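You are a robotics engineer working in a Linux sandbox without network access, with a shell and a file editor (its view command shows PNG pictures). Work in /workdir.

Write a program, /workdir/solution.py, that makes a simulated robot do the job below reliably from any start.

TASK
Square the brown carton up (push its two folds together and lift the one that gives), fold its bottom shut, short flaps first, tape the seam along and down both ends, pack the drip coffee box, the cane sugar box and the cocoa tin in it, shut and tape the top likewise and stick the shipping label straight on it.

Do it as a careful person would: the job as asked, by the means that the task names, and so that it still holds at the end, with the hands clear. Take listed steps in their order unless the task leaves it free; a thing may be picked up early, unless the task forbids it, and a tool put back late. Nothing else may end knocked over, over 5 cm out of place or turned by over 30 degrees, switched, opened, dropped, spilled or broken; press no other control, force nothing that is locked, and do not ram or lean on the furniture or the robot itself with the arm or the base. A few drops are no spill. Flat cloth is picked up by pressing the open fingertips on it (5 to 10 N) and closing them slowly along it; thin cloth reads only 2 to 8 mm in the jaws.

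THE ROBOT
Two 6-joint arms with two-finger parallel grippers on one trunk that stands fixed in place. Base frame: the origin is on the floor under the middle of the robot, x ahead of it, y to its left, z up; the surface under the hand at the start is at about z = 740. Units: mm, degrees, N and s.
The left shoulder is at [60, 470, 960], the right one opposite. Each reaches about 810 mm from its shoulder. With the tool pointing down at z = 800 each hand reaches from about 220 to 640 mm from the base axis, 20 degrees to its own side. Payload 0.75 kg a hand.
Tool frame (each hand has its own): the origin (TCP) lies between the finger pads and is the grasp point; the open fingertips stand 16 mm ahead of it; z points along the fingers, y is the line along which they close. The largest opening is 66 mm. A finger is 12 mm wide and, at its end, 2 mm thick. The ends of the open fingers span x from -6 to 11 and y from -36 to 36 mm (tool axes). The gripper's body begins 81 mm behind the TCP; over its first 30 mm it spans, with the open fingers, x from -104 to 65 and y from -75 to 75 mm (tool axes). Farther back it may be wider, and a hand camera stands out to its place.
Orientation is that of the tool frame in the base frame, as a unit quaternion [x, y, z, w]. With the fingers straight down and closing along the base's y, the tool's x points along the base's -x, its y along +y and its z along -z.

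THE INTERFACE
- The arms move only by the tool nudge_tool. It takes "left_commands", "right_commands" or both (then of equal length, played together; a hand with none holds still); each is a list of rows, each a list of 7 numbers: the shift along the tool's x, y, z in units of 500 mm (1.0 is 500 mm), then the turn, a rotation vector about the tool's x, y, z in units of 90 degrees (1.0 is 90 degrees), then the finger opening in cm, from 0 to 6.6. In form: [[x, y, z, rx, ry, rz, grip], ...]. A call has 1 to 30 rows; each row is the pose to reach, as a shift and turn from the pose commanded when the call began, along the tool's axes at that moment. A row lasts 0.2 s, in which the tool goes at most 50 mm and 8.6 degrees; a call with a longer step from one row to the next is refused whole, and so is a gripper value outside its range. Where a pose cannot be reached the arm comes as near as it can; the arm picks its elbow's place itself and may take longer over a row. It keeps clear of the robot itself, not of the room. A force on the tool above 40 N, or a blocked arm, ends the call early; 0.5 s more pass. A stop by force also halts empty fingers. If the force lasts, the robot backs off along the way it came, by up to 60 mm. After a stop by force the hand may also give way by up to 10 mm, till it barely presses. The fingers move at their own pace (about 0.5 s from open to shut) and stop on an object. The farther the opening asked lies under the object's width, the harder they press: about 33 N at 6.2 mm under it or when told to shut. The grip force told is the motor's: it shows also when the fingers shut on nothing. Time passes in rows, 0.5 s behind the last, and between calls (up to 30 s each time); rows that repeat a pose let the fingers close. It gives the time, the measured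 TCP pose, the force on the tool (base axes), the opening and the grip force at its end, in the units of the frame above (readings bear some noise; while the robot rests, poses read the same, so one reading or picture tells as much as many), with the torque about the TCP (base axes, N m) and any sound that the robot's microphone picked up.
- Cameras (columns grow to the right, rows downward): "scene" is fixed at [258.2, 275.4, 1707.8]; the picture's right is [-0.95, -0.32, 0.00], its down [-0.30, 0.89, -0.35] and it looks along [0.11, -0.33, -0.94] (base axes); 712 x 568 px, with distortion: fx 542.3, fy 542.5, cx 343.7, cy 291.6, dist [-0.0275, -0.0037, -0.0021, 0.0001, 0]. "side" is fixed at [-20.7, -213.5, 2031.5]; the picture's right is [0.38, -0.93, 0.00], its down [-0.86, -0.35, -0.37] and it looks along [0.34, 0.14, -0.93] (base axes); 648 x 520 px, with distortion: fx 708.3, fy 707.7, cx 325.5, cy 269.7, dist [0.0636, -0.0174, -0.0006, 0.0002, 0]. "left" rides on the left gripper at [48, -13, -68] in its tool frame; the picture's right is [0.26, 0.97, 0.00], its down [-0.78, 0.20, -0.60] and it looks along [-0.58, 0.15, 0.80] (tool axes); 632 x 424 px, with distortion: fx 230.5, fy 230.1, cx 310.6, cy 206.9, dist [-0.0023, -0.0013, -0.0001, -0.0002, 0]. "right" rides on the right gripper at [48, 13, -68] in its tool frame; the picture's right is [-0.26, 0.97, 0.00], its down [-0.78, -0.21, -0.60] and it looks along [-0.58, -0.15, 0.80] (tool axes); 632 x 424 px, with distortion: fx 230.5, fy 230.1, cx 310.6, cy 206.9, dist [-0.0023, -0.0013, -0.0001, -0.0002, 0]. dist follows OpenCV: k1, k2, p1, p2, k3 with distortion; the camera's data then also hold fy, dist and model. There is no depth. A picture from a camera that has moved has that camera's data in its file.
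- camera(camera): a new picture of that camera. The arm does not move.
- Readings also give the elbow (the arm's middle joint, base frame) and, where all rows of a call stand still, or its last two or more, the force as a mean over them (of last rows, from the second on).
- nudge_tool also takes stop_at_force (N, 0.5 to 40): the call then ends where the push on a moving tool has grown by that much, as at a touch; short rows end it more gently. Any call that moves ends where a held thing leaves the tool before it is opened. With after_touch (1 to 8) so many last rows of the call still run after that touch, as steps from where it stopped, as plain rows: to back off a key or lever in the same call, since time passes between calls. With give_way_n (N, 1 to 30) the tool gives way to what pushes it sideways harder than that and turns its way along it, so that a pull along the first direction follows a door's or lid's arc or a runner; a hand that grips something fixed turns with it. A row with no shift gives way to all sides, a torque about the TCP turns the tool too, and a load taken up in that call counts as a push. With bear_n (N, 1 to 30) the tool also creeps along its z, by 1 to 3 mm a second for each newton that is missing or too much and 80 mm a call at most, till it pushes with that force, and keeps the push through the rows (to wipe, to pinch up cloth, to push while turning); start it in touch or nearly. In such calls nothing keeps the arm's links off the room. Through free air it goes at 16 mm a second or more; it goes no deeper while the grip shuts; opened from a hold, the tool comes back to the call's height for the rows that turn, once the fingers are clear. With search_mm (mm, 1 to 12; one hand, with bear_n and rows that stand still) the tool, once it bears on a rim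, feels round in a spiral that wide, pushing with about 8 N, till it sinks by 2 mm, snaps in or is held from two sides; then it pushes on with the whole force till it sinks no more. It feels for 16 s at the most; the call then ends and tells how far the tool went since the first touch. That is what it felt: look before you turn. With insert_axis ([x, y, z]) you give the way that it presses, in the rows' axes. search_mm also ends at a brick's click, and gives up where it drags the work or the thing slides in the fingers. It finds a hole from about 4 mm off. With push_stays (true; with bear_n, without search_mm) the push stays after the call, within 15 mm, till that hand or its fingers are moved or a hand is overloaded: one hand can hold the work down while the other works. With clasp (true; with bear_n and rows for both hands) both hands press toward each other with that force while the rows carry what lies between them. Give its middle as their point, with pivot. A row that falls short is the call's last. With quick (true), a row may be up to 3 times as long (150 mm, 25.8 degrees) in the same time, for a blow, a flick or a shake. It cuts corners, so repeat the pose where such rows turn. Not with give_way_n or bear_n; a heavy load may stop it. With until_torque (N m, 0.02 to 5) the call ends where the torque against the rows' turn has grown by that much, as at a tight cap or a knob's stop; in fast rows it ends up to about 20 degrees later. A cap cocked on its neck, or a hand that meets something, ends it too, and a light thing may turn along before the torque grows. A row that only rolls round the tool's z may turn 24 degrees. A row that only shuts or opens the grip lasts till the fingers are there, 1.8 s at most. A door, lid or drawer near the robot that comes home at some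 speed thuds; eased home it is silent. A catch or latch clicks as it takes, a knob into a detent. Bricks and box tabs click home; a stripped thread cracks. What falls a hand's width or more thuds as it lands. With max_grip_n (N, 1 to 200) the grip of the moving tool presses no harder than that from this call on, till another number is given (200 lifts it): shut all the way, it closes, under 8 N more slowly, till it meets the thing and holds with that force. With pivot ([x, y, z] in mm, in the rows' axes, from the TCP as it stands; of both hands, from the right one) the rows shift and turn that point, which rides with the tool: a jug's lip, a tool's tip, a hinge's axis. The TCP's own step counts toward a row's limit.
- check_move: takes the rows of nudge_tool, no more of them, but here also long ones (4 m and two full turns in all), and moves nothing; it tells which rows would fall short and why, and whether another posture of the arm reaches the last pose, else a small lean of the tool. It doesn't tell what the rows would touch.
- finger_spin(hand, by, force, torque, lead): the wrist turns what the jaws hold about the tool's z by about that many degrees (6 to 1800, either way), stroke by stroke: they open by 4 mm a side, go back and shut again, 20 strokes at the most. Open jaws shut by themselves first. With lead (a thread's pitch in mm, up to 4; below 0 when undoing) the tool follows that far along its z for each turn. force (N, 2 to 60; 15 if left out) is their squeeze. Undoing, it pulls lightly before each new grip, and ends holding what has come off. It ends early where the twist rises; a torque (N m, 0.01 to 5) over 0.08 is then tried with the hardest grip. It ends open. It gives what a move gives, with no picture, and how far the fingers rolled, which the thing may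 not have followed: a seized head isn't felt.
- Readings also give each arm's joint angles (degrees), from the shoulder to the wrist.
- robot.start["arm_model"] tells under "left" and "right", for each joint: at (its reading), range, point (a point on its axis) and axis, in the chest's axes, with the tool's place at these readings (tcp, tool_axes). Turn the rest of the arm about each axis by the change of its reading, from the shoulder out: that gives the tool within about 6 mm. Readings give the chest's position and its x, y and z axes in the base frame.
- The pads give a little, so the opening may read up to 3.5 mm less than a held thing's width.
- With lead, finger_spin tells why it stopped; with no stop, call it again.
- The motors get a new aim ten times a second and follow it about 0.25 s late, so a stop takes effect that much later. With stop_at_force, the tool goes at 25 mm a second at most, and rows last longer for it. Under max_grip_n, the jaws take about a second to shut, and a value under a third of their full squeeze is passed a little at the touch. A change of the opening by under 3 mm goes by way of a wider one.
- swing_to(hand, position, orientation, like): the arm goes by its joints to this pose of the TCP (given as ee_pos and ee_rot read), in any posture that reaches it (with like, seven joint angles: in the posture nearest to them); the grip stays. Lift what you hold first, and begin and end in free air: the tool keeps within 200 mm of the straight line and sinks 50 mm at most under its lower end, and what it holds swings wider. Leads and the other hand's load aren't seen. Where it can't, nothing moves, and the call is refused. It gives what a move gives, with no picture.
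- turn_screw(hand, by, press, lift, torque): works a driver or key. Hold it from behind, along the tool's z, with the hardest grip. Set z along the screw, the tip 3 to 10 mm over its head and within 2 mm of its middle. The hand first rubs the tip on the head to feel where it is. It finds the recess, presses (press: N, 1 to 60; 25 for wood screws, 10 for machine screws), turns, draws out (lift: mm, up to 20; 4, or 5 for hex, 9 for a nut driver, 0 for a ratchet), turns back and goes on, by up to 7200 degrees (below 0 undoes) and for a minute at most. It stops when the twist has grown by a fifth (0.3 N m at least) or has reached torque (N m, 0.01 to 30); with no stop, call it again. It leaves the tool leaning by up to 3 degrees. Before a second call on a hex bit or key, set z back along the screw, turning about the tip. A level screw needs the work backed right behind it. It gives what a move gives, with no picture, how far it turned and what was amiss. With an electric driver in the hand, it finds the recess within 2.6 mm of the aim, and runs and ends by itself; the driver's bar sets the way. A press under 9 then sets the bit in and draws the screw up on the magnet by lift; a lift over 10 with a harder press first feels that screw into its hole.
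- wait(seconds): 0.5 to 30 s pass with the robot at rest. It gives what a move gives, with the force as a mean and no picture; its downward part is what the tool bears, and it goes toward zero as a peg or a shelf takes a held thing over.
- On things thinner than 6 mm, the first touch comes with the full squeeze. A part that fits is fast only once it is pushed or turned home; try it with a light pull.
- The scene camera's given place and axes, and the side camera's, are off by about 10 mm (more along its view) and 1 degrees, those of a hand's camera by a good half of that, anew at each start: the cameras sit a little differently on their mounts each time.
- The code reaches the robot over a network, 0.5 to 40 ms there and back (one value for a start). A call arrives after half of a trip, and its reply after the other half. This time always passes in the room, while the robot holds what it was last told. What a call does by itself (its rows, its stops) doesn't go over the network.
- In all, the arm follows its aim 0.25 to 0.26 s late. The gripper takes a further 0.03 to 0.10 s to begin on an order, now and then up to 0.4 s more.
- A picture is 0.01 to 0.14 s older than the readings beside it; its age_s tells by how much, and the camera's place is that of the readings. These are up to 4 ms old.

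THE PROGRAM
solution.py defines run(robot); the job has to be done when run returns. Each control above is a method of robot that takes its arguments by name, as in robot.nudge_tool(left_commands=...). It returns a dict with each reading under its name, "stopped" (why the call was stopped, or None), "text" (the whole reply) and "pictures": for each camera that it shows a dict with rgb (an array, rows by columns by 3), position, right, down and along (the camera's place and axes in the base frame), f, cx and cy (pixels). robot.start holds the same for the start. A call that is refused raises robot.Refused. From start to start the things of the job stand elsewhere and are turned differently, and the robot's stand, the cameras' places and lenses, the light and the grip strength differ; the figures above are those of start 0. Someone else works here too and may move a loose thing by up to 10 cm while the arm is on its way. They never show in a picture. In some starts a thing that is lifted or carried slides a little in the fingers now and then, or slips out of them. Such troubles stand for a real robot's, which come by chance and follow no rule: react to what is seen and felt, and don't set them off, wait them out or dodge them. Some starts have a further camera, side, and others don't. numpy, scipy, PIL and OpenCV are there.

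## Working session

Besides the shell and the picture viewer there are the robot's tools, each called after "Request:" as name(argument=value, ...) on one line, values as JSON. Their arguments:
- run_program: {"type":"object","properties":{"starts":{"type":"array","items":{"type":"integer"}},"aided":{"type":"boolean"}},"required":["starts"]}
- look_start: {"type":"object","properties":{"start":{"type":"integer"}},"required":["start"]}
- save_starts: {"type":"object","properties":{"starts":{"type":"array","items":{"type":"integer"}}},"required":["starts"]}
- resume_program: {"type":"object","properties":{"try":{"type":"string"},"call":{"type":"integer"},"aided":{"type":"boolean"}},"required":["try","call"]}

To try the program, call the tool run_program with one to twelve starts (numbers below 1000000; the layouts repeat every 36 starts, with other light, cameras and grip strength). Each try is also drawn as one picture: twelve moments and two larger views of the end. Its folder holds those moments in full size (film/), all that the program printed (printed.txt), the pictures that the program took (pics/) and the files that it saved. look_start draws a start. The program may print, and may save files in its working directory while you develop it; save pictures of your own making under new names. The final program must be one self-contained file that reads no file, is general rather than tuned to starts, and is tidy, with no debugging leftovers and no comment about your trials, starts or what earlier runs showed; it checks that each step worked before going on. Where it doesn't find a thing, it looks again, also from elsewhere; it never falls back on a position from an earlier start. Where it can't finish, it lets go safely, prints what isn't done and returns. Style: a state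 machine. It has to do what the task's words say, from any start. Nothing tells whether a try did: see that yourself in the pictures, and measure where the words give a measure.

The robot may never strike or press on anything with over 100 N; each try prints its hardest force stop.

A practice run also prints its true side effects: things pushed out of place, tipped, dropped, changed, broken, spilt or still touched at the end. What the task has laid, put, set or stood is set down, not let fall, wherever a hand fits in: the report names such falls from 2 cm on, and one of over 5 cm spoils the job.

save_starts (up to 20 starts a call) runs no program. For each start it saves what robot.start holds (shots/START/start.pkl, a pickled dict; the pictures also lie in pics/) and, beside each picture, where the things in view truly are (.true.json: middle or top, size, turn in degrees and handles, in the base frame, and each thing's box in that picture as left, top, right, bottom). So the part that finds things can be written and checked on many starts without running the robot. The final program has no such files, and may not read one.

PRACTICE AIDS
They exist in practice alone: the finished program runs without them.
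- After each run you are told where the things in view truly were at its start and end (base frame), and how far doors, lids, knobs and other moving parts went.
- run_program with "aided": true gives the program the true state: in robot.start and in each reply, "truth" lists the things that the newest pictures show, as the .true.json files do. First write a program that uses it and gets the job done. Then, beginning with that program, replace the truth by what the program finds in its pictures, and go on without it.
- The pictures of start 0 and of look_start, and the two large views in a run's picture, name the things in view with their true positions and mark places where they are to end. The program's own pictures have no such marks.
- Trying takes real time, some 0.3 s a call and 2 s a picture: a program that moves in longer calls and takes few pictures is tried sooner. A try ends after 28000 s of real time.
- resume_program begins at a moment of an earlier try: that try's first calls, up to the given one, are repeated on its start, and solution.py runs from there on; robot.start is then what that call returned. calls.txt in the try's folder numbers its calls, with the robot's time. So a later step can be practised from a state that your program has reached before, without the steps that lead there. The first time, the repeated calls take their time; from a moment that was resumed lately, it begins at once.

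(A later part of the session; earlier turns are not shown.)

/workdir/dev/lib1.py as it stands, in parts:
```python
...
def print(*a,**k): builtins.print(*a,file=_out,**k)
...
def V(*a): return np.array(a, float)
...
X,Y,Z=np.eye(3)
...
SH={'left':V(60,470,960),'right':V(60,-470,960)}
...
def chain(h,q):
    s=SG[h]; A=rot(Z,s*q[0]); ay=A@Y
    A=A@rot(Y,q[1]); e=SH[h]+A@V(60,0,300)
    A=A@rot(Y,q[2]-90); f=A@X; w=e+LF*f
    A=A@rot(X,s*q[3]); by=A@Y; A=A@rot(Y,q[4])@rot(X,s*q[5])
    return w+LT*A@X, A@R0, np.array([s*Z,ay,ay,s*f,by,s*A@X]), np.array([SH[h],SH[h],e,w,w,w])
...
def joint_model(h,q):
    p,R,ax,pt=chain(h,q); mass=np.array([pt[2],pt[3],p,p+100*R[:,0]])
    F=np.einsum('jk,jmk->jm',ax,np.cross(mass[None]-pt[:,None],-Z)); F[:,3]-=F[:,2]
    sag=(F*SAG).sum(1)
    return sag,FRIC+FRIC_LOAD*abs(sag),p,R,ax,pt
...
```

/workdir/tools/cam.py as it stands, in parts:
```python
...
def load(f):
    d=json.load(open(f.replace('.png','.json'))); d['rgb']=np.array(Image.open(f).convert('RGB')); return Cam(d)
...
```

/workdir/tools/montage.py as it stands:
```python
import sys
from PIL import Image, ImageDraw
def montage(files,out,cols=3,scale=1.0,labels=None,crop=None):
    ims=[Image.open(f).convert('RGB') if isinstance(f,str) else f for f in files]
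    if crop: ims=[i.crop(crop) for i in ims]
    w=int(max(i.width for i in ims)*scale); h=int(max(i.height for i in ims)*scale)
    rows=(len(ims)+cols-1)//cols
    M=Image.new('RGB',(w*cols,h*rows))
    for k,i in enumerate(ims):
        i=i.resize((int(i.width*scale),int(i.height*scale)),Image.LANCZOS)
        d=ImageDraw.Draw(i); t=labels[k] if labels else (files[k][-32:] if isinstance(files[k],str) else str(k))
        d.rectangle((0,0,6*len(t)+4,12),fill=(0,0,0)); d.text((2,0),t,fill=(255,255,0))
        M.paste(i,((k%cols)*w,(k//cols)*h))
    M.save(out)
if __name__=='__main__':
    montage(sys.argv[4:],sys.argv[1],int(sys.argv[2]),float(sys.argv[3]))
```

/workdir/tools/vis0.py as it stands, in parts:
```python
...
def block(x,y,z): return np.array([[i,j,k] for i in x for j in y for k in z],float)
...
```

```bash
cd /workdir; ls runs | tail -30; cat shots/0/pics/000_scene.true.json | head -c 7000
```

```text
025_start84
026_start84
027_start84
028_start84
029_start84
030_start84
031_start84
032_start84
033_start12
033_start120
033_start48
034_start12
035_start120
036_start120
037_start120
038_start120
039_start120
040_start120
041_start120
042_start120
043_start120
044_start120
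045_start120
046_start120
047_start120
048_start120
049_start120
050_start120
050_start22
050_start5
{"time_s": 0.0, "things": [{"name": "brown carton", "centre": [401.0, -126.0, 742.0], "size": [210.0, 101.0, 4.0], "yaw": -89.0, "tilt": 0, "foot_top_z": [740.0, 743.0], "box": [295, 243, 371, 314]}, {"name": "drip coffee box", "centre": [382.0, 290.0, 761.0], "size": [105.0, 52.0, 42.0], "yaw": -33.0, "tilt": 0, "foot_top_z": [740.0, 782.0], "box": [234, 445, 298, 507]}, {"name": "brown carton inside", "top": [357.0, -127.0, 818.0], "size": [198.0, 138.0], "yaw": -89.0}, {"name": "cane sugar box", "centre": [322.0, 65.0, 755.0], "size": [108.0, 42.0, 30.0], "yaw": 114.0, "tilt": 0, "foot_top_z": [740.0, 770.0], "box": [331, 327, 359, 391]}, {"name": "cocoa tin", "centre": [432.0, 86.0, 760.0], "size": [54.0, 54.0, 40.0], "yaw": 63.0, "tilt": 0, "foot_top_z": [740.0, 780.0]}, {"name": "shipping label", "centre": [509.0, 271.0, 815.0], "size": [64.0, 100.0, 0.0], "yaw": -101.0, "tilt": 0, "foot_top_z": [814.0, 816.0], "box": [157, 397, 231, 464]}, {"name": "label feeder", "centre": [541.0, 265.0, 777.0], "size": [120.0, 118.0, 75.0], "yaw": -101.0, "tilt": 0, "foot_top_z": [740.0, 815.0], "box": [128, 372, 232, 470]}, {"name": "brown carton back wall", "centre": [404.0, -276.0, 751.0], "moves": "turns", "axis": [-1.0, -0.02, 0.0], "pivot": [406.0, -381.0, 749.0], "now": 178.0, "shut_open": [90.0, 0.0], "box": [322, 142, 402, 243]}, {"name": "brown carton left wall", "centre": [401.0, -96.0, 748.0], "moves": "turns", "axis": [-1.0, -0.02, 0.0], "pivot": [402.0, -171.0, 749.0], "now": 2.0, "shut_open": [90.0, 0.0], "box": [298, 228, 369, 313]}, {"name": "brown carton front bottom flap", "centre": [313.0, -127.0, 742.0], "handles": [[282.0, -94.0, 742.0]], "moves": "turns", "axis":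 [-0.02, 1.0, 0.0], "pivot": [351.0, -127.0, 742.0], "now": 0.0, "shut_open": [90.0, 0.0], "box": [347, 242, 411, 324]}, {"name": "brown carton back bottom flap", "centre": [316.0, -277.0, 751.0], "handles": [[286.0, -312.0, 751.0]], "moves": "turns", "axis": [0.02, -1.0, 0.0], "pivot": [354.0, -277.0, 751.0], "now": 0.0, "shut_open": [90.0, 0.0], "box": [372, 157, 436, 252]}, {"name": "brown carton left bottom flap", "centre": [316.0, -97.0, 748.0], "handles": [[287.0, -122.0, 749.0]], "moves": "turns", "axis": [0.02, -1.0, 0.03], "pivot": [354.0, -97.0, 748.0], "now": 0.0, "shut_open": [90.0, 0.0], "box": [345, 243, 406, 323]}, {"name": "brown carton front top flap", "centre": [490.0, -124.0, 742.0], "handles": [[520.0, -123.0, 742.0]], "moves": "turns", "axis": [0.02, -1.0, 0.0], "pivot": [452.0, -125.0, 742.0], "now": 0.0, "shut_open": [90.0, 0.0], "box": [259, 217, 322, 296]}, {"name": "brown carton left top flap", "centre": [486.0, -94.0, 748.0], "handles": [[516.0, -93.0, 748.0]], "moves": "turns", "axis": [-0.02, 1.0, -0.03], "pivot": [448.0, -95.0, 748.0], "now": 0.0, "shut_open": [90.0, 0.0], "box": [261, 218, 323, 296]}, {"name": "brown carton back top flap", "centre": [493.0, -274.0, 751.0], "handles": [[523.0, -273.0, 751.0]], "moves": "turns", "axis": [-0.02, 1.0, 0.0], "pivot": [455.0, -275.0, 751.0], "now": 0.0, "shut_open": [90.0, 0.0], "box": [287, 133, 349, 227]}, {"name": "red tape gun", "centre": [450.0, -536.0, 769.0], "size": [307.0, 125.0, 58.0], "yaw": 32.0, "tilt": 0, "foot_top_z": [740.0, 798.0], "handles": [[380.0, -600.0, 769.0]], "box": [306, 60, 414, 88]}]}
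```

```bash
cd /workdir; cat > tools/cal2.py <<'E'
exec(open('/workdir/tools/vis0.py').read())
O=pickle.load(open('view/cal.pkl','rb')); O={s:[o for o in v if len(o['pts'])>110 and abs(o['x'][:3]).max()<45] for s,v in O.items()}
k=math.pi/180
for v in O.values():
    for o in v:
        o['W']=np.linalg.cholesky(np.linalg.inv(o['C']+np.diag(V(1,1,1,.15,.15,.15)**2))).T; o['sag']=joint_model(o['h'],o['q'])[0]
        p,R,ax,pt=chain(o['h'],o['q']); c=o['p']
        o['Jq']=np.vstack([np.cross(ax,c-pt).T*k,ax.T])
        o['Jm']=np.block([[R,np.zeros((3,3))],[np.zeros((3,3)),R]])
        o['Jb']=np.block([[np.eye(3),np.cross(np.eye(3),c-SH[o['h']]).T*k],[np.zeros((3,3)),np.eye(3)]])
        o['Jc']=-np.block([[np.eye(3)[:,:2],np.cross(Z,c-o['c'])[:,None]*k],[np.zeros((3,2)),Z[:,None]]])
def fit(use,show=False):
    n=12+len(O)*(3+2*24); A=[]; y=[]; sig=np.zeros(n); sig[:6]=use.get('sag',1e-4); sig[6:12]=use.get('play',1e-4); obs=[]
    for i,(s,v) in enumerate(O.items()):
        b=12+i*51; sig[b:b+3]=(.6,.6,.3)
        for j,h in enumerate(SH):
            a=b+3+24*j; sig[a:a+24]=np.r_[[use.get('q',3)]*6,6,6,6,.7,.7,.7,[use.get('base',1e-3)]*3,[use.get('tilt',1e-3)]*3,[use.get('gain',1e-4)]*6]
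            for o in v:
                if o['h']!=h: continue
                M=np.zeros((6,n)); pl=np.tanh(o['sag']/.03) if use.get('kind',1)==1 else o['dir']
                M[:,:6]=o['Jq']*o['sag']; M[:,6:12]=o['Jq']*pl; M[:,b:b+3]=o['Jc']; M[:,a:a+6]=o['Jq']; M[:,a+6:a+12]=o['Jm']; M[:,a+12:a+18]=o['Jb']
                M[:,a+18:a+24]=o['Jq']*(o['q']-V(0,-20,100,0,40,0))/100
                A.append(M); y.append(o['x']); obs.append(o)
    w=np.ones(len(A))
    for it in range(6):
        B=np.vstack([o['W']@M*x for o,M,x in zip(obs,A,w)]+[np.diag(1/sig)]); t=np.concatenate([o['W']@e*x for o,e,x in zip(obs,y,w)]+[np.zeros(n)])
        th=np.linalg.lstsq(B,t,rcond=None)[0]; E=np.array([M@th-e for M,e in zip(A,y)]); chi=np.array([np.linalg.norm(o['W']@e) for o,e in zip(obs,E)]); w=(1+(chi/5)**2)**-.5
    np.set_printoptions(precision=2); print(use,'n',len(E),'med|e|',np.median(abs(E),0),'chi',np.percentile(chi,[50,90]),'\n   g',th[:12])
    if show:
        np.set_printoptions(precision=1)
        for i in range(len(O)):
            for j in(0,1): print(th[12+51*i+3+24*j:][:24])
for use in eval(sys.argv[1]): fit(use,use.get('show'))
E
time python3 tools/cal2.py "[{'q':1e-3},{'show':1},{'sag':3},{'sag':3,'play':1,'show':1},{'sag':3,'play':1,'kind':2},{'sag':3,'play':1,'base':4,'tilt':1},{'sag':3,'play':1,'gain':1,'show':1}]"
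```

```text
{'q': 0.001} n 81 med|e| [1.76 1.78 1.4  0.51 0.74 0.2 ] chi [ 4.39 12.9 ] 
   g [-0.  0.  0.  0.  0.  0.  0.  0.  0. -0.  0. -0.]
{'show': 1} n 81 med|e| [1.51 1.51 1.16 0.24 0.23 0.12] chi [1.67 3.16] 
   g [-0.  0.  0. -0.  0. -0.  0. -0.  0. -0.  0. -0.]
[ 0.2  0.2 -0.1 -1.   1.1 -1.7  2.5 -2.  -1.6  0.3  0.1  0.1  0.  -0.   0.   0.  -0.  -0.   0.  -0.  -0.   0.  -0.  -0. ]
[-0.9  0.1 -0.4  1.9  1.4  3.4 -3.4 -2.7  2.8  0.1 -0.3  0.2  0.  -0.  -0.   0.   0.  -0.   0.  -0.   0.  -0.  -0.  -0. ]
[-0.  -0.2  0.5 -0.3 -0.1  0.5  3.9  0.6 -3.4 -0.1 -0.3 -0.   0.  -0.   0.   0.   0.   0.   0.   0.  -0.  -0.   0.   0. ]
[ 0.2 -0.4  0.1 -0.3 -0.   1.3  8.1  6.8 -8.  -0.3 -0.4  0.  -0.  -0.  -0.   0.   0.   0.   0.   0.   0.   0.  -0.  -0. ]
[ 0.2  0.5 -0.2 -2.2  1.   1.8  0.3 -0.4  0.2 -0.2  0.2 -0.1  0.  -0.   0.   0.  -0.  -0.   0.   0.  -0.   0.   0.  -0. ]
[ 0.7 -0.3  0.4 -1.  -1.1  1.8  3.  -3.2  3.4 -0.4  0.   0.1 -0.  -0.  -0.   0.   0.   0.  -0.   0.  -0.  -0.   0.  -0. ]
{'sag': 3} n 81 med|e| [1.45 1.54 1.2  0.24 0.26 0.11] chi [1.63 3.19] 
   g [-0.    0.1   0.27 -0.12  0.3   0.    0.   -0.   -0.    0.    0.    0.  ]
{'sag': 3, 'play': 1, 'show': 1} n 81 med|e| [1.42 1.51 1.21 0.24 0.26 0.11] chi [1.62 3.21] 
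   g [-0.    0.09  0.27 -0.13  0.15  0.   -0.   -0.07 -0.03  0.    0.03 -0.  ]
[ 0.2  0.2 -0.3 -1.   1.1 -1.6  2.5 -2.  -1.8  0.3  0.2  0.1  0.  -0.   0.   0.  -0.  -0.   0.  -0.   0.   0.  -0.  -0. ]
[-1.   0.  -0.5  1.9  1.4  3.3 -3.2 -2.6  2.8  0.1 -0.3  0.2  0.  -0.  -0.   0.   0.  -0.  -0.  -0.   0.  -0.  -0.  -0. ]
[-0.  -0.4  0.4 -0.3 -0.2  0.5  4.   0.6 -3.3 -0.1 -0.3 -0.   0.  -0.   0.   0.   0.   0.  -0.   0.  -0.  -0.   0.   0. ]
[ 0.2 -0.4  0.1 -0.2 -0.1  1.3  8.2  6.8 -8.  -0.3 -0.4  0.  -0.  -0.  -0.   0.   0.   0.  -0.   0.   0.  -0.  -0.  -0. ]
[ 0.2  0.4 -0.4 -2.3  0.9  1.8  0.5 -0.5  0.2 -0.2  0.2 -0.1  0.  -0.   0.   0.  -0.  -0.   0.  -0.  -0.   0.   0.  -0. ]
[ 0.8 -0.4  0.3 -1.  -1.1  1.8  3.1 -3.3  3.4 -0.4  0.1  0.2 -0.  -0.  -0.   0.   0.   0.  -0.   0.  -0.  -0.  -0.  -0. ]
{'sag': 3, 'play': 1, 'kind': 2} n 81 med|e| [1.48 1.55 1.2  0.24 0.27 0.12] chi [1.66 3.17] 
   g [-0.    0.12  0.29 -0.12  0.28  0.   -0.01 -0.02 -0.01 -0.   -0.   -0.06]
{'sag': 3, 'play': 1, 'base': 4, 'tilt': 1} n 81 med|e| [1.13 0.95 0.73 0.13 0.14 0.08] chi [1.13 1.81] 
   g [-0.    0.09  0.22  0.13  0.16  0.   -0.    0.16 -0.06 -0.    0.   -0.  ]
{'sag': 3, 'play': 1, 'gain': 1, 'show': 1} n 81 med|e| [1.41 1.55 1.21 0.23 0.25 0.12] chi [1.55 2.9 ] 
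   g [-0.    0.14  0.27 -0.19 -0.28  0.    0.   -0.13 -0.02  0.    0.05 -0.  ]
[-0.1  0.4 -0.4 -0.9  1.3 -1.6  2.4 -2.  -1.1  0.2  0.2  0.1  0.  -0.   0.   0.  -0.   0.   0.5 -0.4  0.1  0.2 -0.2 -0.1]
[-0.9  0.3 -0.6  1.9  1.4  3.3 -3.1 -2.5  2.4  0.1 -0.3  0.2  0.  -0.  -0.   0.   0.  -0.  -0.1 -0.5  0.1 -0.1 -0.1 -0. ]
[-0.1 -0.6  0.6 -0.3 -0.2  0.5  3.8  0.6 -1.9 -0.1 -0.3 -0.   0.  -0.   0.  -0.   0.   0.   0.2 -0.2 -0.2 -0.4  0.1  0. ]
[ 0.2 -0.6  0.  -0.2  0.1  1.3  8.   6.9 -7.4 -0.3 -0.4  0.  -0.  -0.  -0.   0.   0.   0.   0.2  0.3  0.2 -0.2 -0.5 -0. ]
[-0.3  0.  -0.1 -2.3  1.1  1.8 -0.1 -0.3  2.4 -0.2  0.2 -0.1  0.  -0.   0.   0.  -0.   0.   0.9  0.1  0.2  0.2  0.  -0.1]
[ 0.7 -0.8  0.4 -1.1 -1.1  1.9  2.8 -3.3  4.  -0.4  0.1  0.2 -0.  -0.  -0.   0.   0.   0.   0.1  0.8  0.3 -0.1 -0.1 -0. ]
real	0m3.318s
user	0m3.479s
sys	0m0.428s
```

```bash
cd /workdir; python3 tools/cal2.py "[{'base':4,'show':1},{'tilt':1,'show':1},{'sag':3,'base':4,'tilt':1,'show':1}]"; python3 - <<'E'
import pickle,numpy as np
for s in (0,5,22,7):
    d=pickle.load(open(f'/workdir/shots/{s}/start.pkl','rb')); print(d['chest position'],d['chest axes'], list(d['pictures']))
    print({k:np.round(v,1).tolist() if not isinstance(v,(list,dict)) else v for k,v in d['arm_model']['left'].items()} if s==0 else '')
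E
```

```text
{'base': 4, 'show': 1} n 81 med|e| [1.39 1.25 1.03 0.15 0.23 0.11] chi [1.44 2.37] 
   g [-0.  0.  0. -0.  0.  0. -0.  0. -0. -0.  0. -0.]
[ 0.3  0.8 -0.2 -1.   1.1 -1.1  3.8 -2.5 -2.5  0.3 -0.1  0.1  2.9 -1.8  4.9  0.  -0.  -0.   0.  -0.  -0.   0.   0.  -0. ]
[-0.1 -0.  -0.2  1.9  1.4  3.8 -3.2 -2.5  1.5  0.  -0.3  0.3  7.  -5.6 -1.1  0.   0.  -0.  -0.  -0.   0.  -0.   0.  -0. ]
[ 0.1  0.1  0.3 -0.3 -0.2  0.6  4.1  0.6 -2.8 -0.1 -0.3 -0.1  1.9  0.1  3.1  0.   0.  -0.   0.   0.  -0.  -0.   0.   0. ]
[ 0.6 -0.3 -0.1 -0.2  0.1  1.6  8.3  7.6 -8.  -0.3 -0.4  0.   0.9 -4.  -1.4  0.   0.   0.   0.  -0.   0.   0.  -0.  -0. ]
[ 0.1  1.4 -0.4 -2.2  0.8  1.8  2.3  0.1 -2.  -0.1 -0.  -0.1  0.3 -5.3  8.2  0.  -0.  -0.   0.   0.  -0.   0.   0.   0. ]
[ 0.7 -0.2  0.  -1.  -1.   1.6  2.5 -3.   2.5 -0.4  0.1  0.1 -1.8 -2.  -2.   0.   0.   0.  -0.   0.  -0.   0.   0.  -0. ]
{'tilt': 1, 'show': 1} n 81 med|e| [1.25 1.3  1.02 0.19 0.18 0.1 ] chi [1.48 2.41] 
   g [-0.  0.  0. -0.  0. -0.  0.  0.  0.  0.  0.  0.]
[ 0.2  0.6 -0.1 -0.8  1.  -1.1  2.  -2.3 -1.8  0.3  0.2  0.   0.  -0.   0.  -0.2 -0.5 -0.   0.  -0.   0.   0.  -0.  -0. ]
[-1.1  0.5 -0.4  1.5  1.3  2.7 -2.4 -1.8  2.5  0.4 -0.3  0.2  0.  -0.  -0.   1.   0.5 -0.1 -0.  -0.   0.   0.   0.  -0. ]
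[-0.1 -0.7  0.5 -0.3 -0.1  0.4  3.9  0.6 -3.  -0.1 -0.3 -0.   0.  -0.   0.   0.3  0.3  0.   0.   0.  -0.   0.   0.   0. ]
[ 0.   0.1  0.1 -0.4 -0.1  1.1  8.7  7.  -8.3 -0.3 -0.5  0.  -0.  -0.  -0.   0.5  0.2  0.   0.   0.  -0.  -0.  -0.  -0. ]
[ 0.3  1.1 -0.2 -2.1  0.9  2.6 -0.1  0.   0.1  0.1  0.2 -0.1  0.  -0.   0.  -0.  -1.1 -0.   0.  -0.   0.   0.  -0.  -0. ]
[ 0.6 -0.4  0.4 -1.2 -1.1  1.2  2.6 -3.3  3.4 -0.2  0.1  0.1 -0.  -0.  -0.   0.4  0.3  0.1  0.   0.  -0.   0.   0.   0. ]
{'sag': 3, 'base': 4, 'tilt': 1, 'show': 1} n 81 med|e| [1.13 0.95 0.73 0.13 0.14 0.08] chi [1.13 1.8 ] 
   g [-0.    0.1   0.22  0.12  0.18 -0.    0.    0.   -0.   -0.    0.    0.  ]
[ 0.3  0.7 -0.1 -0.9  1.  -0.8  3.7 -2.5 -2.7  0.4 -0.   0.   3.7 -2.1  3.5 -0.1 -0.5 -0.   0.  -0.   0.   0.   0.  -0. ]
[-0.7  0.4 -0.4  1.6  1.4  2.9 -2.1 -1.9  1.1  0.3 -0.3  0.2  4.  -2.8 -2.   1.   0.3 -0.1 -0.  -0.   0.   0.   0.  -0. ]
[ 0.  -0.5  0.3 -0.3 -0.2  0.5  4.3  0.7 -2.5 -0.1 -0.3 -0.1  1.  -1.   3.1  0.2  0.3 -0.   0.   0.  -0.   0.   0.   0. ]
[ 0.1  0.1 -0.2 -0.3 -0.   1.1  8.8  7.5 -9.  -0.2 -0.4  0.  -0.4 -2.6 -2.4  0.7  0.   0.   0.  -0.   0.   0.  -0.  -0. ]
[ 0.3  1.6 -0.4 -2.1  0.8  2.3  1.9  0.  -1.9  0.   0.1 -0.1  1.7 -4.4  6.8 -0.2 -0.8 -0.   0.  -0.  -0.  -0.   0.  -0. ]
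[ 0.2  0.1 -0.1 -1.3 -1.   1.   2.  -2.8  2.  -0.1  0.2  0.1 -3.5  0.  -2.9  0.8  0.1  0.  -0.   0.  -0.  -0.   0.   0. ]
[-0.0, 0.2, 960.1] [[1.0, 0.0, 0.0], [0.0, 1.0, 0.0], [0.0, 0.0, 1.0]] ['scene', 'right', 'left', 'side']
{'at': [41.53, 12.59, 0.0, 89.85, 0.04, 78.88, 41.42], 'range': [[-175.0, 175.0], [-104.0, 70.0], [0.0, 0.0], [2.0, 178.0], [-175.0, 175.0], [-105.0, 126.0], [-175.0, 175.0]], 'point': [[60.0, 470.0, -48.0], [60.0, 470.0, 0.0], [60.0, 470.0, 0.0], [152.5, 388.1, 279.8], [298.7, 258.6, 236.7], [371.8, 193.9, 215.2], [369.9, 195.4, 110.5]], 'axis': [[0.0, 0.0, -1.0], [0.663, 0.7486, 0.0], [0.0, 0.0, 0.0], [0.663, 0.7486, 0.0], [-0.7311, 0.6474, 0.2154], [0.6629, 0.7487, -0.0006], [0.0177, -0.0148, 0.9997]], 'slides': [False, False, False, False, False, False, False], 'tcp': [368.3, 196.9, 15.5], 'tool_axes': [[-0.9999, 0.0008, 0.0169], [0.0011, 0.9999, 0.0148], [-0.0169, 0.0148, -0.9997]]}
[0.0, -0.0, 959.8] [[1.0, 0.0, 0.0], [0.0, 1.0, 0.0], [0.0, 0.0, 1.0]] ['scene', 'right', 'left', 'side']

[0.0, -0.1, 960.1] [[1.0, 0.0004, 0.0], [-0.0004, 1.0, 0.0], [0.0, 0.0, 1.0]] ['scene', 'right', 'left', 'side']

[-0.1, -0.3, 960.0] [[1.0, 0.0004, 0.0], [-0.0004, 1.0, 0.0], [0.0, 0.0, 1.0]] ['scene', 'right', 'left', 'side']
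```

```bash
cd /workdir
ls runs/048_start120/pics runs/049_start120/pics runs/046_start120/pics runs/044_start120/pics| tr '\n' ' '; python3 tools/montage.py view/m.png 2 1 $(ls runs/048_start120/pics/*left.png | tail -6)
```

```text
runs/044_start120/pics: 091_scene.json 091_scene.png 093_scene.json 093_scene.png 098_scene.json 098_scene.png 100_scene.json 100_scene.png 116_right.json 116_right.png 120_left.json 120_left.png 141_left.json 141_left.png 151_left.json 151_left.png 187_right.json 187_right.png 189_scene.json 189_scene.png 191_scene.json 191_scene.png 211_scene.json 211_scene.png 212_scene.json 212_scene.png  runs/046_start120/pics: 269_scene.json 269_scene.png 271_scene.json 271_scene.png 291_scene.json 291_scene.png 293_scene.json 293_scene.png 347_left.json 347_left.png 348_scene.json 348_scene.png 350_scene.json 350_scene.png 384_scene.json 384_scene.png 386_scene.json 386_scene.png 391_scene.json 391_scene.png 393_scene.json 393_scene.png  runs/048_start120/pics: 398_scene.json 398_scene.png 411_right.json 411_right.png 415_left.json 415_left.png 434_left.json 434_left.png 445_left.json 445_left.png 476_scene.json 476_scene.png 478_scene.json 478_scene.png 483_left.json 483_left.png 487_left.json 487_left.png 491_left.json 491_left.png  runs/049_start120/pics: 493_left.json 493_left.png 504_left.json 504_left.png 508_side.json 508_side.png 511_left.json 511_left.png 514_side.json 514_side.png 517_side.json 517_side.png 523_right.json 523_right.png 524_left.json 524_left.png 527_right.json 527_right.png 530_right.json 530_right.png 537_left.json 537_left.png 540_left.json 540_left.png 543_left.json 543_left.png 
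```

View /workdir/view/m.png

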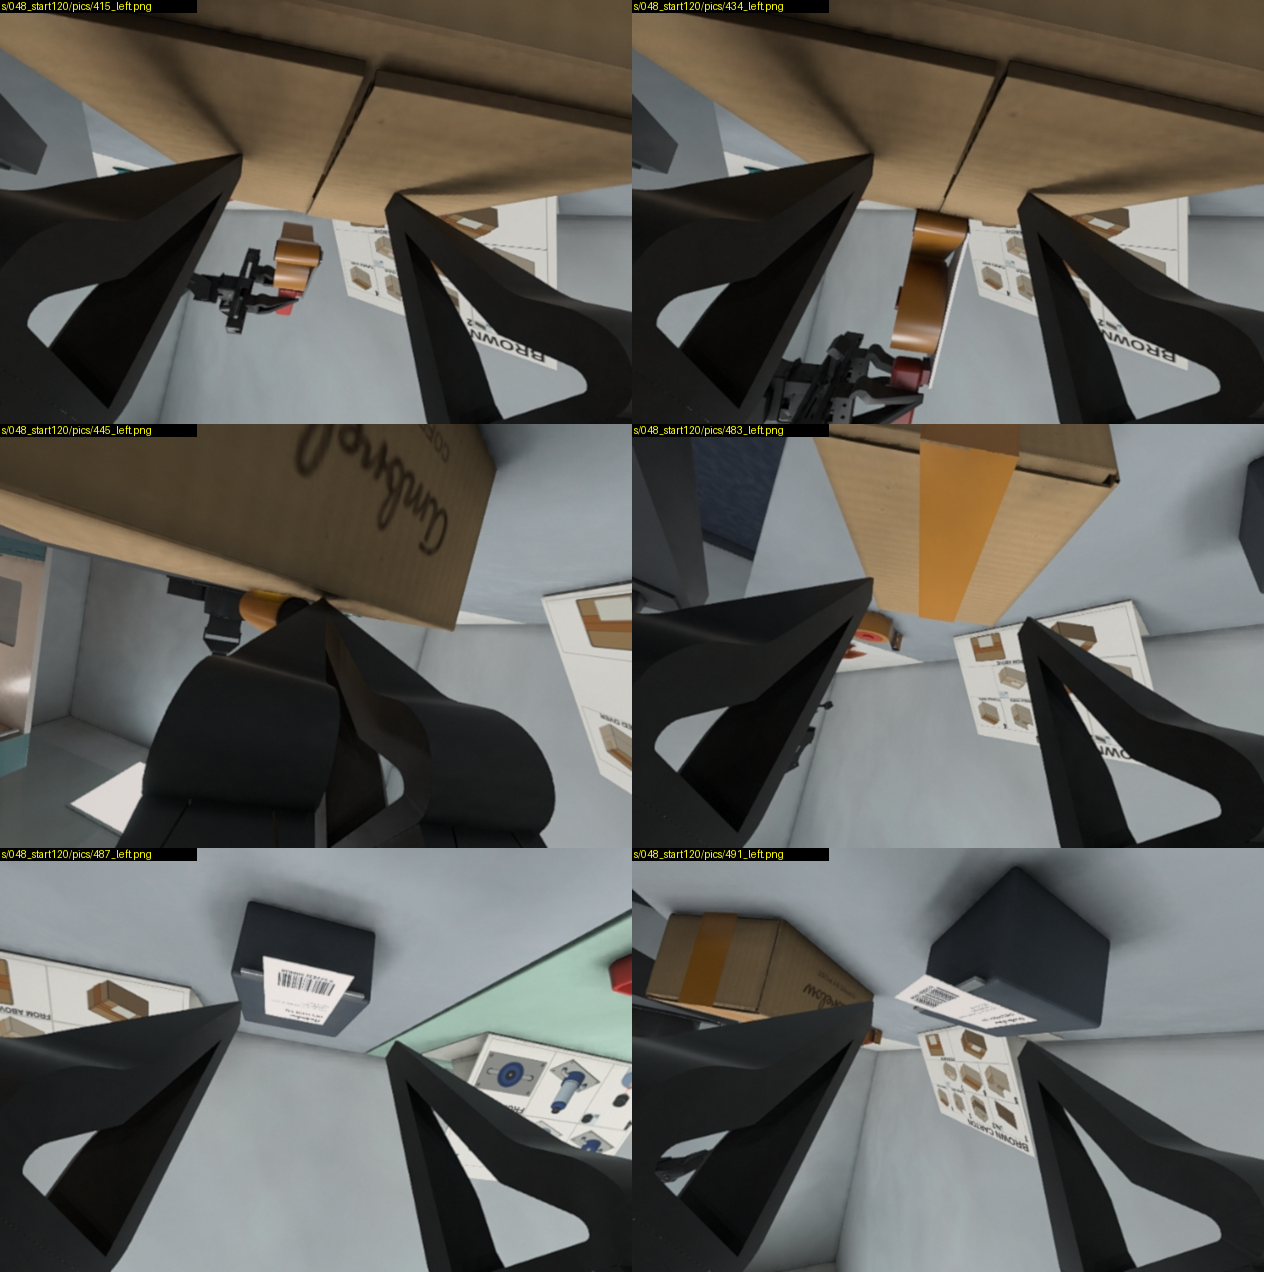

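```bash
cd /workdir; python3 tools/montage.py view/m.png 2 1 runs/044_start120/pics/116_right.png runs/044_start120/pics/187_right.png runs/044_start120/pics/120_left.png runs/046_start120/pics/347_left.png shots/3/pics/000_left.png shots/3/pics/000_right.png; cat tools/layout.py; python3 tools/layout.py | head -40
```

```text
import json,glob,numpy as np,cv2,math
def things(s):
    T={}
    for f in glob.glob(f'/workdir/shots/{s}/pics/*.true.json'):
        d=json.load(open(f))
        for t in (d['things'] if isinstance(d,dict) else d): T.setdefault(t['name'],t)
    return T
if __name__=='__main__':
    k=.24; W,H=int(1300*k),int(700*k); im=np.full((H*6,W*6,3),255,np.uint8)
    for s in range(36):
        T=things(s); o=np.array([(s%6)*W,(s//6)*H])
        px=lambda p:(o+np.array([(550-p[1])*k,(830-p[0])*k])).astype(int)
        def rect(c,yaw,a,b,col,th=1):
            u=np.array([math.cos(math.radians(yaw)),math.sin(math.radians(yaw))]); v=np.array([-u[1],u[0]]); c=np.array(c[:2])
            cv2.polylines(im,[np.array([px(c+u*i*a/2+v*j*b/2) for i,j in((-1,-1),(1,-1),(1,1),(-1,1))])],True,col,th); return u
        cv2.rectangle(im,tuple(o),tuple(o+[W,H]),(200,200,200))
        for x in(200,400,600): cv2.line(im,tuple(px((x,550))),tuple(px((x,-750))),(230,230,230))
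        for y in(-400,-200,0,200): cv2.line(im,tuple(px((130,y))),tuple(px((830,y))),(230,230,230) if y else (160,160,160))
        w=T['brown carton inside']; yaw=w['yaw']; u=np.array([math.cos(math.radians(yaw)),math.sin(math.radians(yaw))]); c=np.array(w['top'][:2])+44*np.array([-u[1],u[0]])
        rect(c+75*u,yaw,360,251,(40,110,170),2)
        for n,col in(('drip coffee box',(130,130,0)),('cane sugar box',(0,190,220)),('cocoa tin',(0,0,220)),('label feeder',(0,0,0)),('red tape gun',(0,0,160))):
            if n in T: t=T[n]; rect(t['centre'],t['yaw'],*t['size'][:2],col,2)
        for n,t in T.items():
            if 'carton' not in n and n not in('drip coffee box','cane sugar box','cocoa tin','label feeder','red tape gun','shipping label') and 'size' in t and 'centre' in t: rect(t['centre'],t['yaw'],*t['size'][:2],(0,160,0))
        cv2.putText(im,str(s),tuple(o+[3,14]),0,.5,(0,0,0))
    cv2.imwrite('/workdir/view/m.png',im)
```

View /workdir/view/m.png

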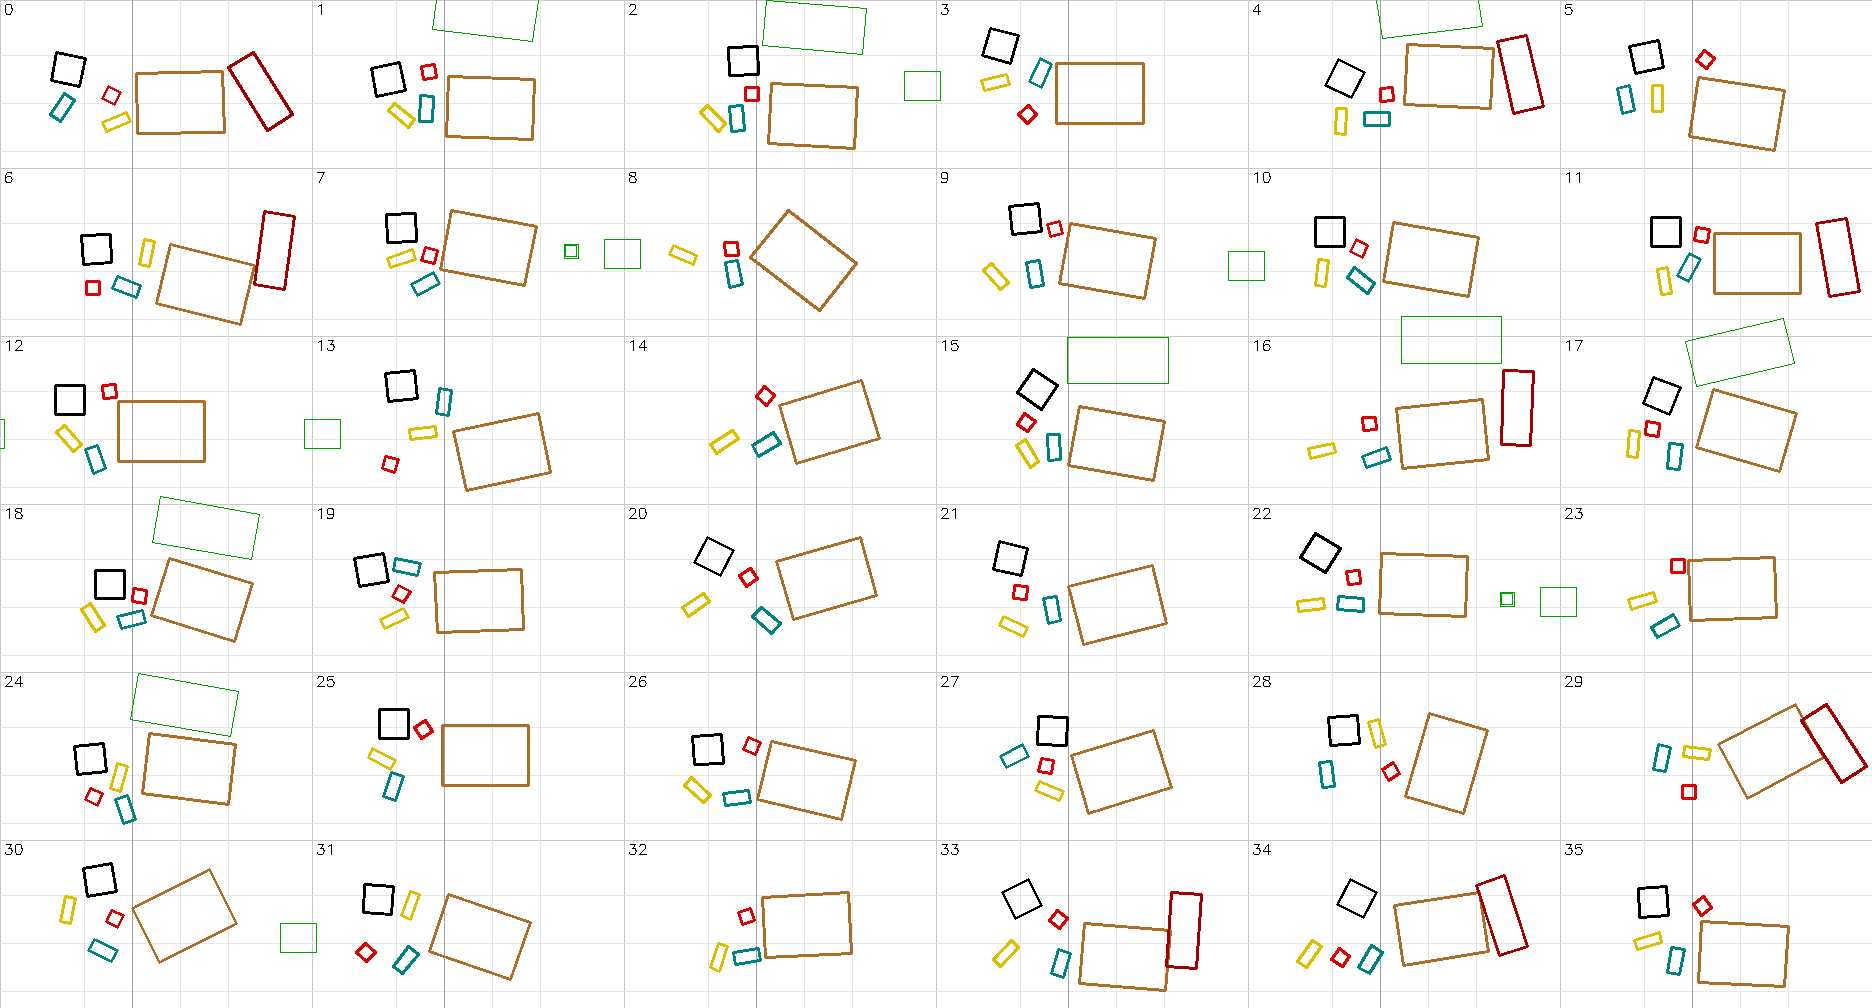

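```bash
cd /workdir; python3 tools/montage.py view/m.png 2 1 runs/044_start120/pics/116_right.png runs/044_start120/pics/187_right.png runs/044_start120/pics/120_left.png runs/046_start120/pics/347_left.png shots/3/pics/000_left.png shots/3/pics/000_right.png
```

```text
(no output)
```

View /workdir/view/m.png

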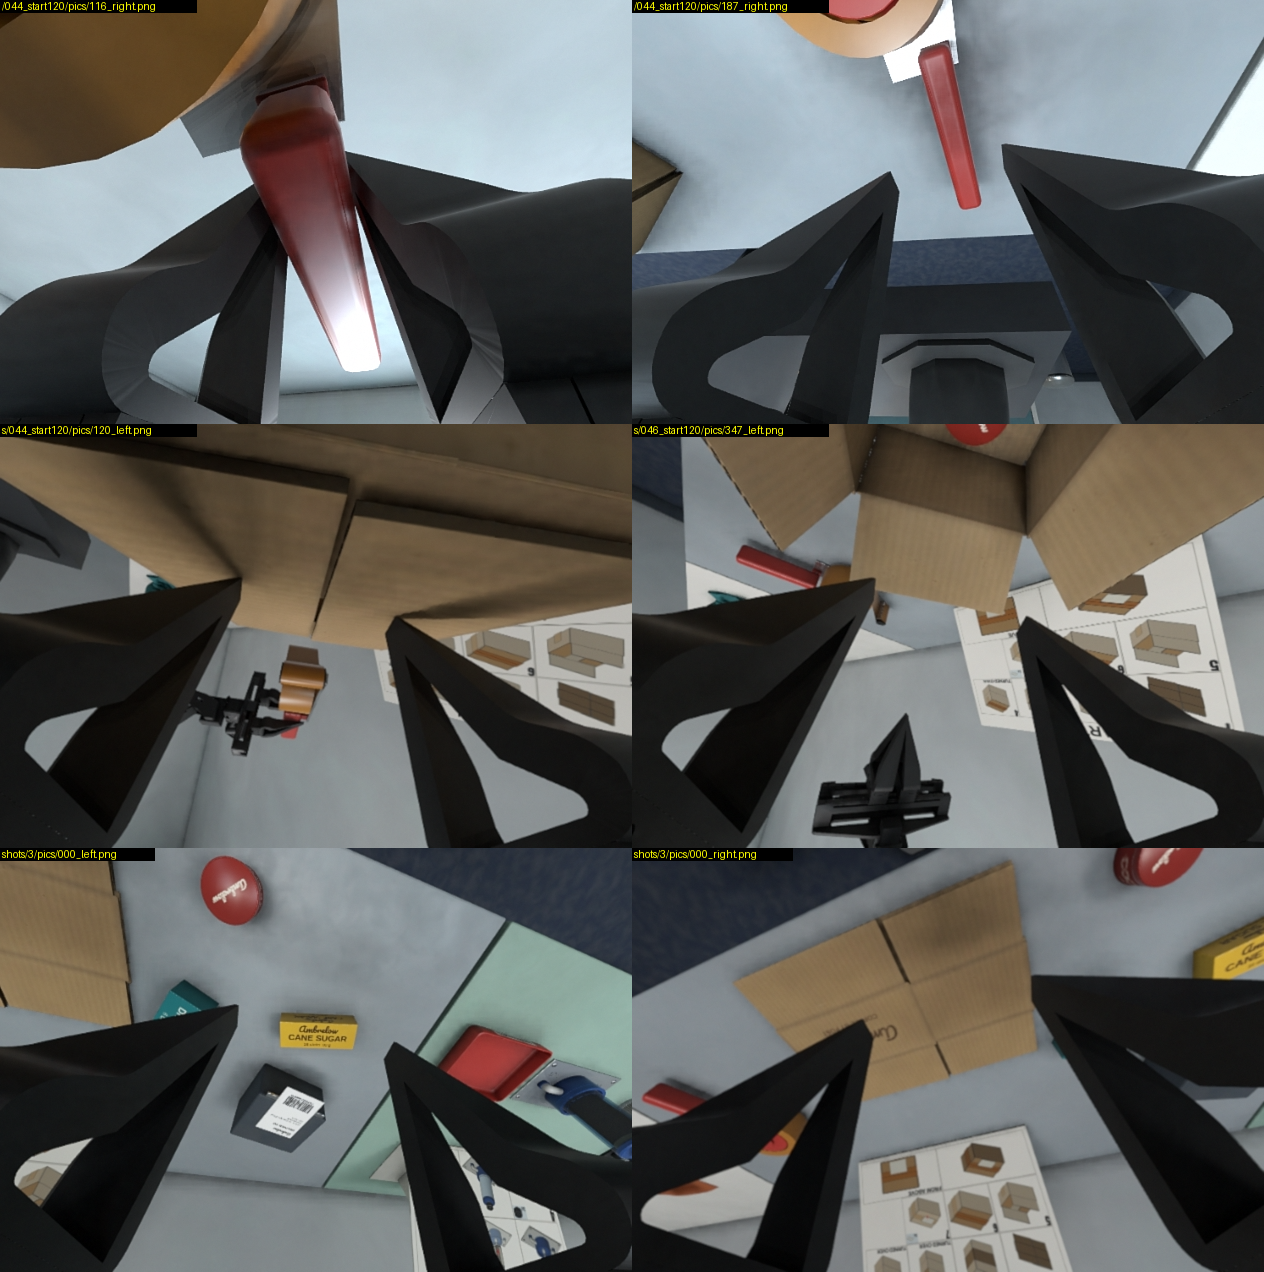

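```bash
cd /workdir; python3 - <<'E'
import pickle,glob,re,collections
C=collections.Counter(); ex={}
for f in sorted(glob.glob('runs/0[2-5]*/log.pkl')):
    try: L=pickle.load(open(f,'rb'))
    except Exception as e: continue
    for k,a,r in L:
        if r.get('stopped'): key='STOP '+re.sub(r'-?[\d.]+','#',r['stopped'])[:150]; C[key]+=1; ex[key]=(f[5:17],k,r['stopped'])
        for l in r['text'].split('\n'):
            if not re.match(r'(time|left_|right_|chest|truth)',l):
                key=re.sub(r'(rip|snap|,)\s*','',re.sub(r'-?[\d.]+','#',l))[:90]; C[key]+=1; ex[key]=(f[5:17],k,l)
for k,n in C.most_common(32): print(n,ex[k][0],ex[k][1],ex[k][2][:330])
L=pickle.load(open('runs/050_start5/log.pkl','rb'))
for k,a,r in L[-8:-5]: print(k,list(r))
print(L[-1][2]['left_joint angles'],L[-1][2]['left_ee_pos'],L[-1][2]['left_ee_rot'])
E
cat tools/mk.sh tools/dry.py tools/out.sh
```

```text
2902 049_start120 478 right joints allow a turn about the tool's z of: [170.0, -170.0]
2303 049_start120 485 left joints allow a turn about the tool's z of: [80.0, -260.0]
643 050_start5/l 120 taken
202 045_start120 267 stops so far: 2, the hardest at 44 N
199 049_start120 412 heard: snap
33 039_start120 172 stops so far: 7
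25 049_start120 55 stopped in row 3 (right hand): the held thing left the tool; the commanded pose is now the measured one
25 049_start120 55 stopped in row 3 (right hand): the held thing left the tool; the commanded pose is now the measured one
8 034_start12/ 85 stopped in row 4 (right hand): the force on the tool passed its limit at 42 N (the readings are from after the stop); the commanded pose is now the measured one
8 034_start12/ 85 stopped in row 4 (right hand): the force on the tool passed its limit at 42 N (the readings are from after the stop); the commanded pose is now the measured one
7 039_start120 162 stopped in row 4 (right hand): the arm was blocked; the commanded pose is now the measured one
7 039_start120 162 stopped in row 4 (right hand): the arm was blocked; the commanded pose is now the measured one
5 044_start120 177 left hand out of reach, approached as far as the arm can: row 1 (row 1: the arm would meet the robot's body; short by 14.0 mm and 1.0 degrees)
3 025_start84/ 75 right hand out of reach, approached as far as the arm can: row 2 (row 2: joint 6 at its end (1 is at the shoulder); short by 19.0 mm and 6.0 degrees)
2 029_start84/ 62 stopped in row 1 (left hand): the held thing left the tool; the commanded pose is now the measured one
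2 029_start84/ 62 stopped in row 1 (left hand): the held thing left the tool; the commanded pose is now the measured one
2 032_start84/ 97 heard: thud
2 045_start120 178 stopped in row 2 (left hand): the force on the tool passed its limit at 40 N (the readings are from after the stop); the commanded pose is now the measured one
2 045_start120 178 stopped in row 2 (left hand): the force on the tool passed its limit at 40 N (the readings are from after the stop); the commanded pose is now the measured one
1 021_start84/ 63 stopped in row 3 (left hand): the arm was blocked; the commanded pose is now the measured one
1 021_start84/ 63 stopped in row 3 (left hand): the arm was blocked; the commanded pose is now the measured one
1 021_start84/ 64 stopped in row 7 (left hand): the arm was blocked (hand on something outside); the commanded pose is now the measured one
1 021_start84/ 64 stopped in row 7 (left hand): the arm was blocked (hand on something outside); the commanded pose is now the measured one
1 025_start84/ 64 stopped (right hand): the force on the tool passed its limit at 45 N (the readings are from after the stop); the commanded pose is now the measured one
1 025_start84/ 64 stopped (right hand): the force on the tool passed its limit at 45 N (the readings are from after the stop); the commanded pose is now the measured one
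1 047_start120 390 left hand out of reach, approached as far as the arm can: row 1 (row 1: the arm can't take that pose from this posture; short by 14.0 mm and 4.0 degrees)
115 ['stopped', 'text', 'time', 'left_ee_pos', 'left_ee_rot', 'left_contact_force', 'left_mean force', 'left_ft_torque', 'left_finger_gap', 'left_gripper_force', 'left_joint angles', 'left_elbow', 'right_ee_pos', 'right_ee_rot', 'right_contact_force', 'right_mean force', 'right_ft_torque', 'right_finger_gap', 'right_gripper_force', 'right_joint angles', 'right_elbow', 'chest position', 'chest axes', 'truth']
116 ['stopped', 'text', 'taken', 'truth']
117 ['stopped', 'text', 'time', 'left_ee_pos', 'left_ee_rot', 'left_contact_force', 'left_ft_torque', 'left_finger_gap', 'left_gripper_force', 'left_joint angles', 'left_elbow', 'right_ee_pos', 'right_ee_rot', 'right_contact_force', 'right_ft_torque', 'right_finger_gap', 'right_gripper_force', 'right_joint angles', 'right_elbow', 'chest position', 'chest axes', 'truth']
[4.5, -25.4, 0.0, 100.5, 0.1, 49.9, -0.7] [437.6, 439.8, 1219.5] [0.04, 0.886, -0.016, 0.462]
cd /workdir; cat dev/lib1.py dev/s1.py dev/s2.py dev/plan.py dev/s3.py dev/s4.py dev/s5.py dev/s6.py dev/s7.py "$@" > solution.py
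"""dry run of solution.py: tools/dry.py TRY CALL  (kinematics only, truth frozen)"""
import sys,pickle,builtins
src=open('/workdir/solution.py').read(); G={}
exec(src,G); G['DRY']=True
class Fake:
    dry=True
    def __init__(s,start): s.start=start
    def __getattr__(s,n): return lambda **k:dict(stopped=None,text='',pictures={k.get('camera'):None})
start={}
if len(sys.argv)>2:
    for k,a,r in pickle.load(open(f'/workdir/runs/{sys.argv[1]}/log.pkl','rb')):
        start.update(r)
        if k==int(sys.argv[2]): break
else:
    start=pickle.load(open(f'/workdir/shots/{sys.argv[1]}/start.pkl','rb'))
    start['truth']=pickle.load(open(f'/workdir/runs/013_start84/log.pkl','rb'))[0][2]['truth']
def show(s,tag='',hs='lr',end=''):
    builtins.print(f'[{s.n}] {tag:8s}',*[f"{h[0]} {a.q.round().astype(int)} {getattr(a,'worst',0):.0f}" for h,a in s.arm.items()])
    for a in s.arm.values(): a.worst=0
G['Bot'].show=show; G['cstate']=lambda *a:None
G['run'](Fake(start))
cd /workdir; tools/last.sh | grep -v LIMIT | tail -n +${1:-1} | sed -E 's/([lr]) \[[^]]*\] e/\1 e/g; s/ +/ /g; s/\[ /[/g; s/ rw=[0-9]+//' | cut -c1-${2:-260}
```

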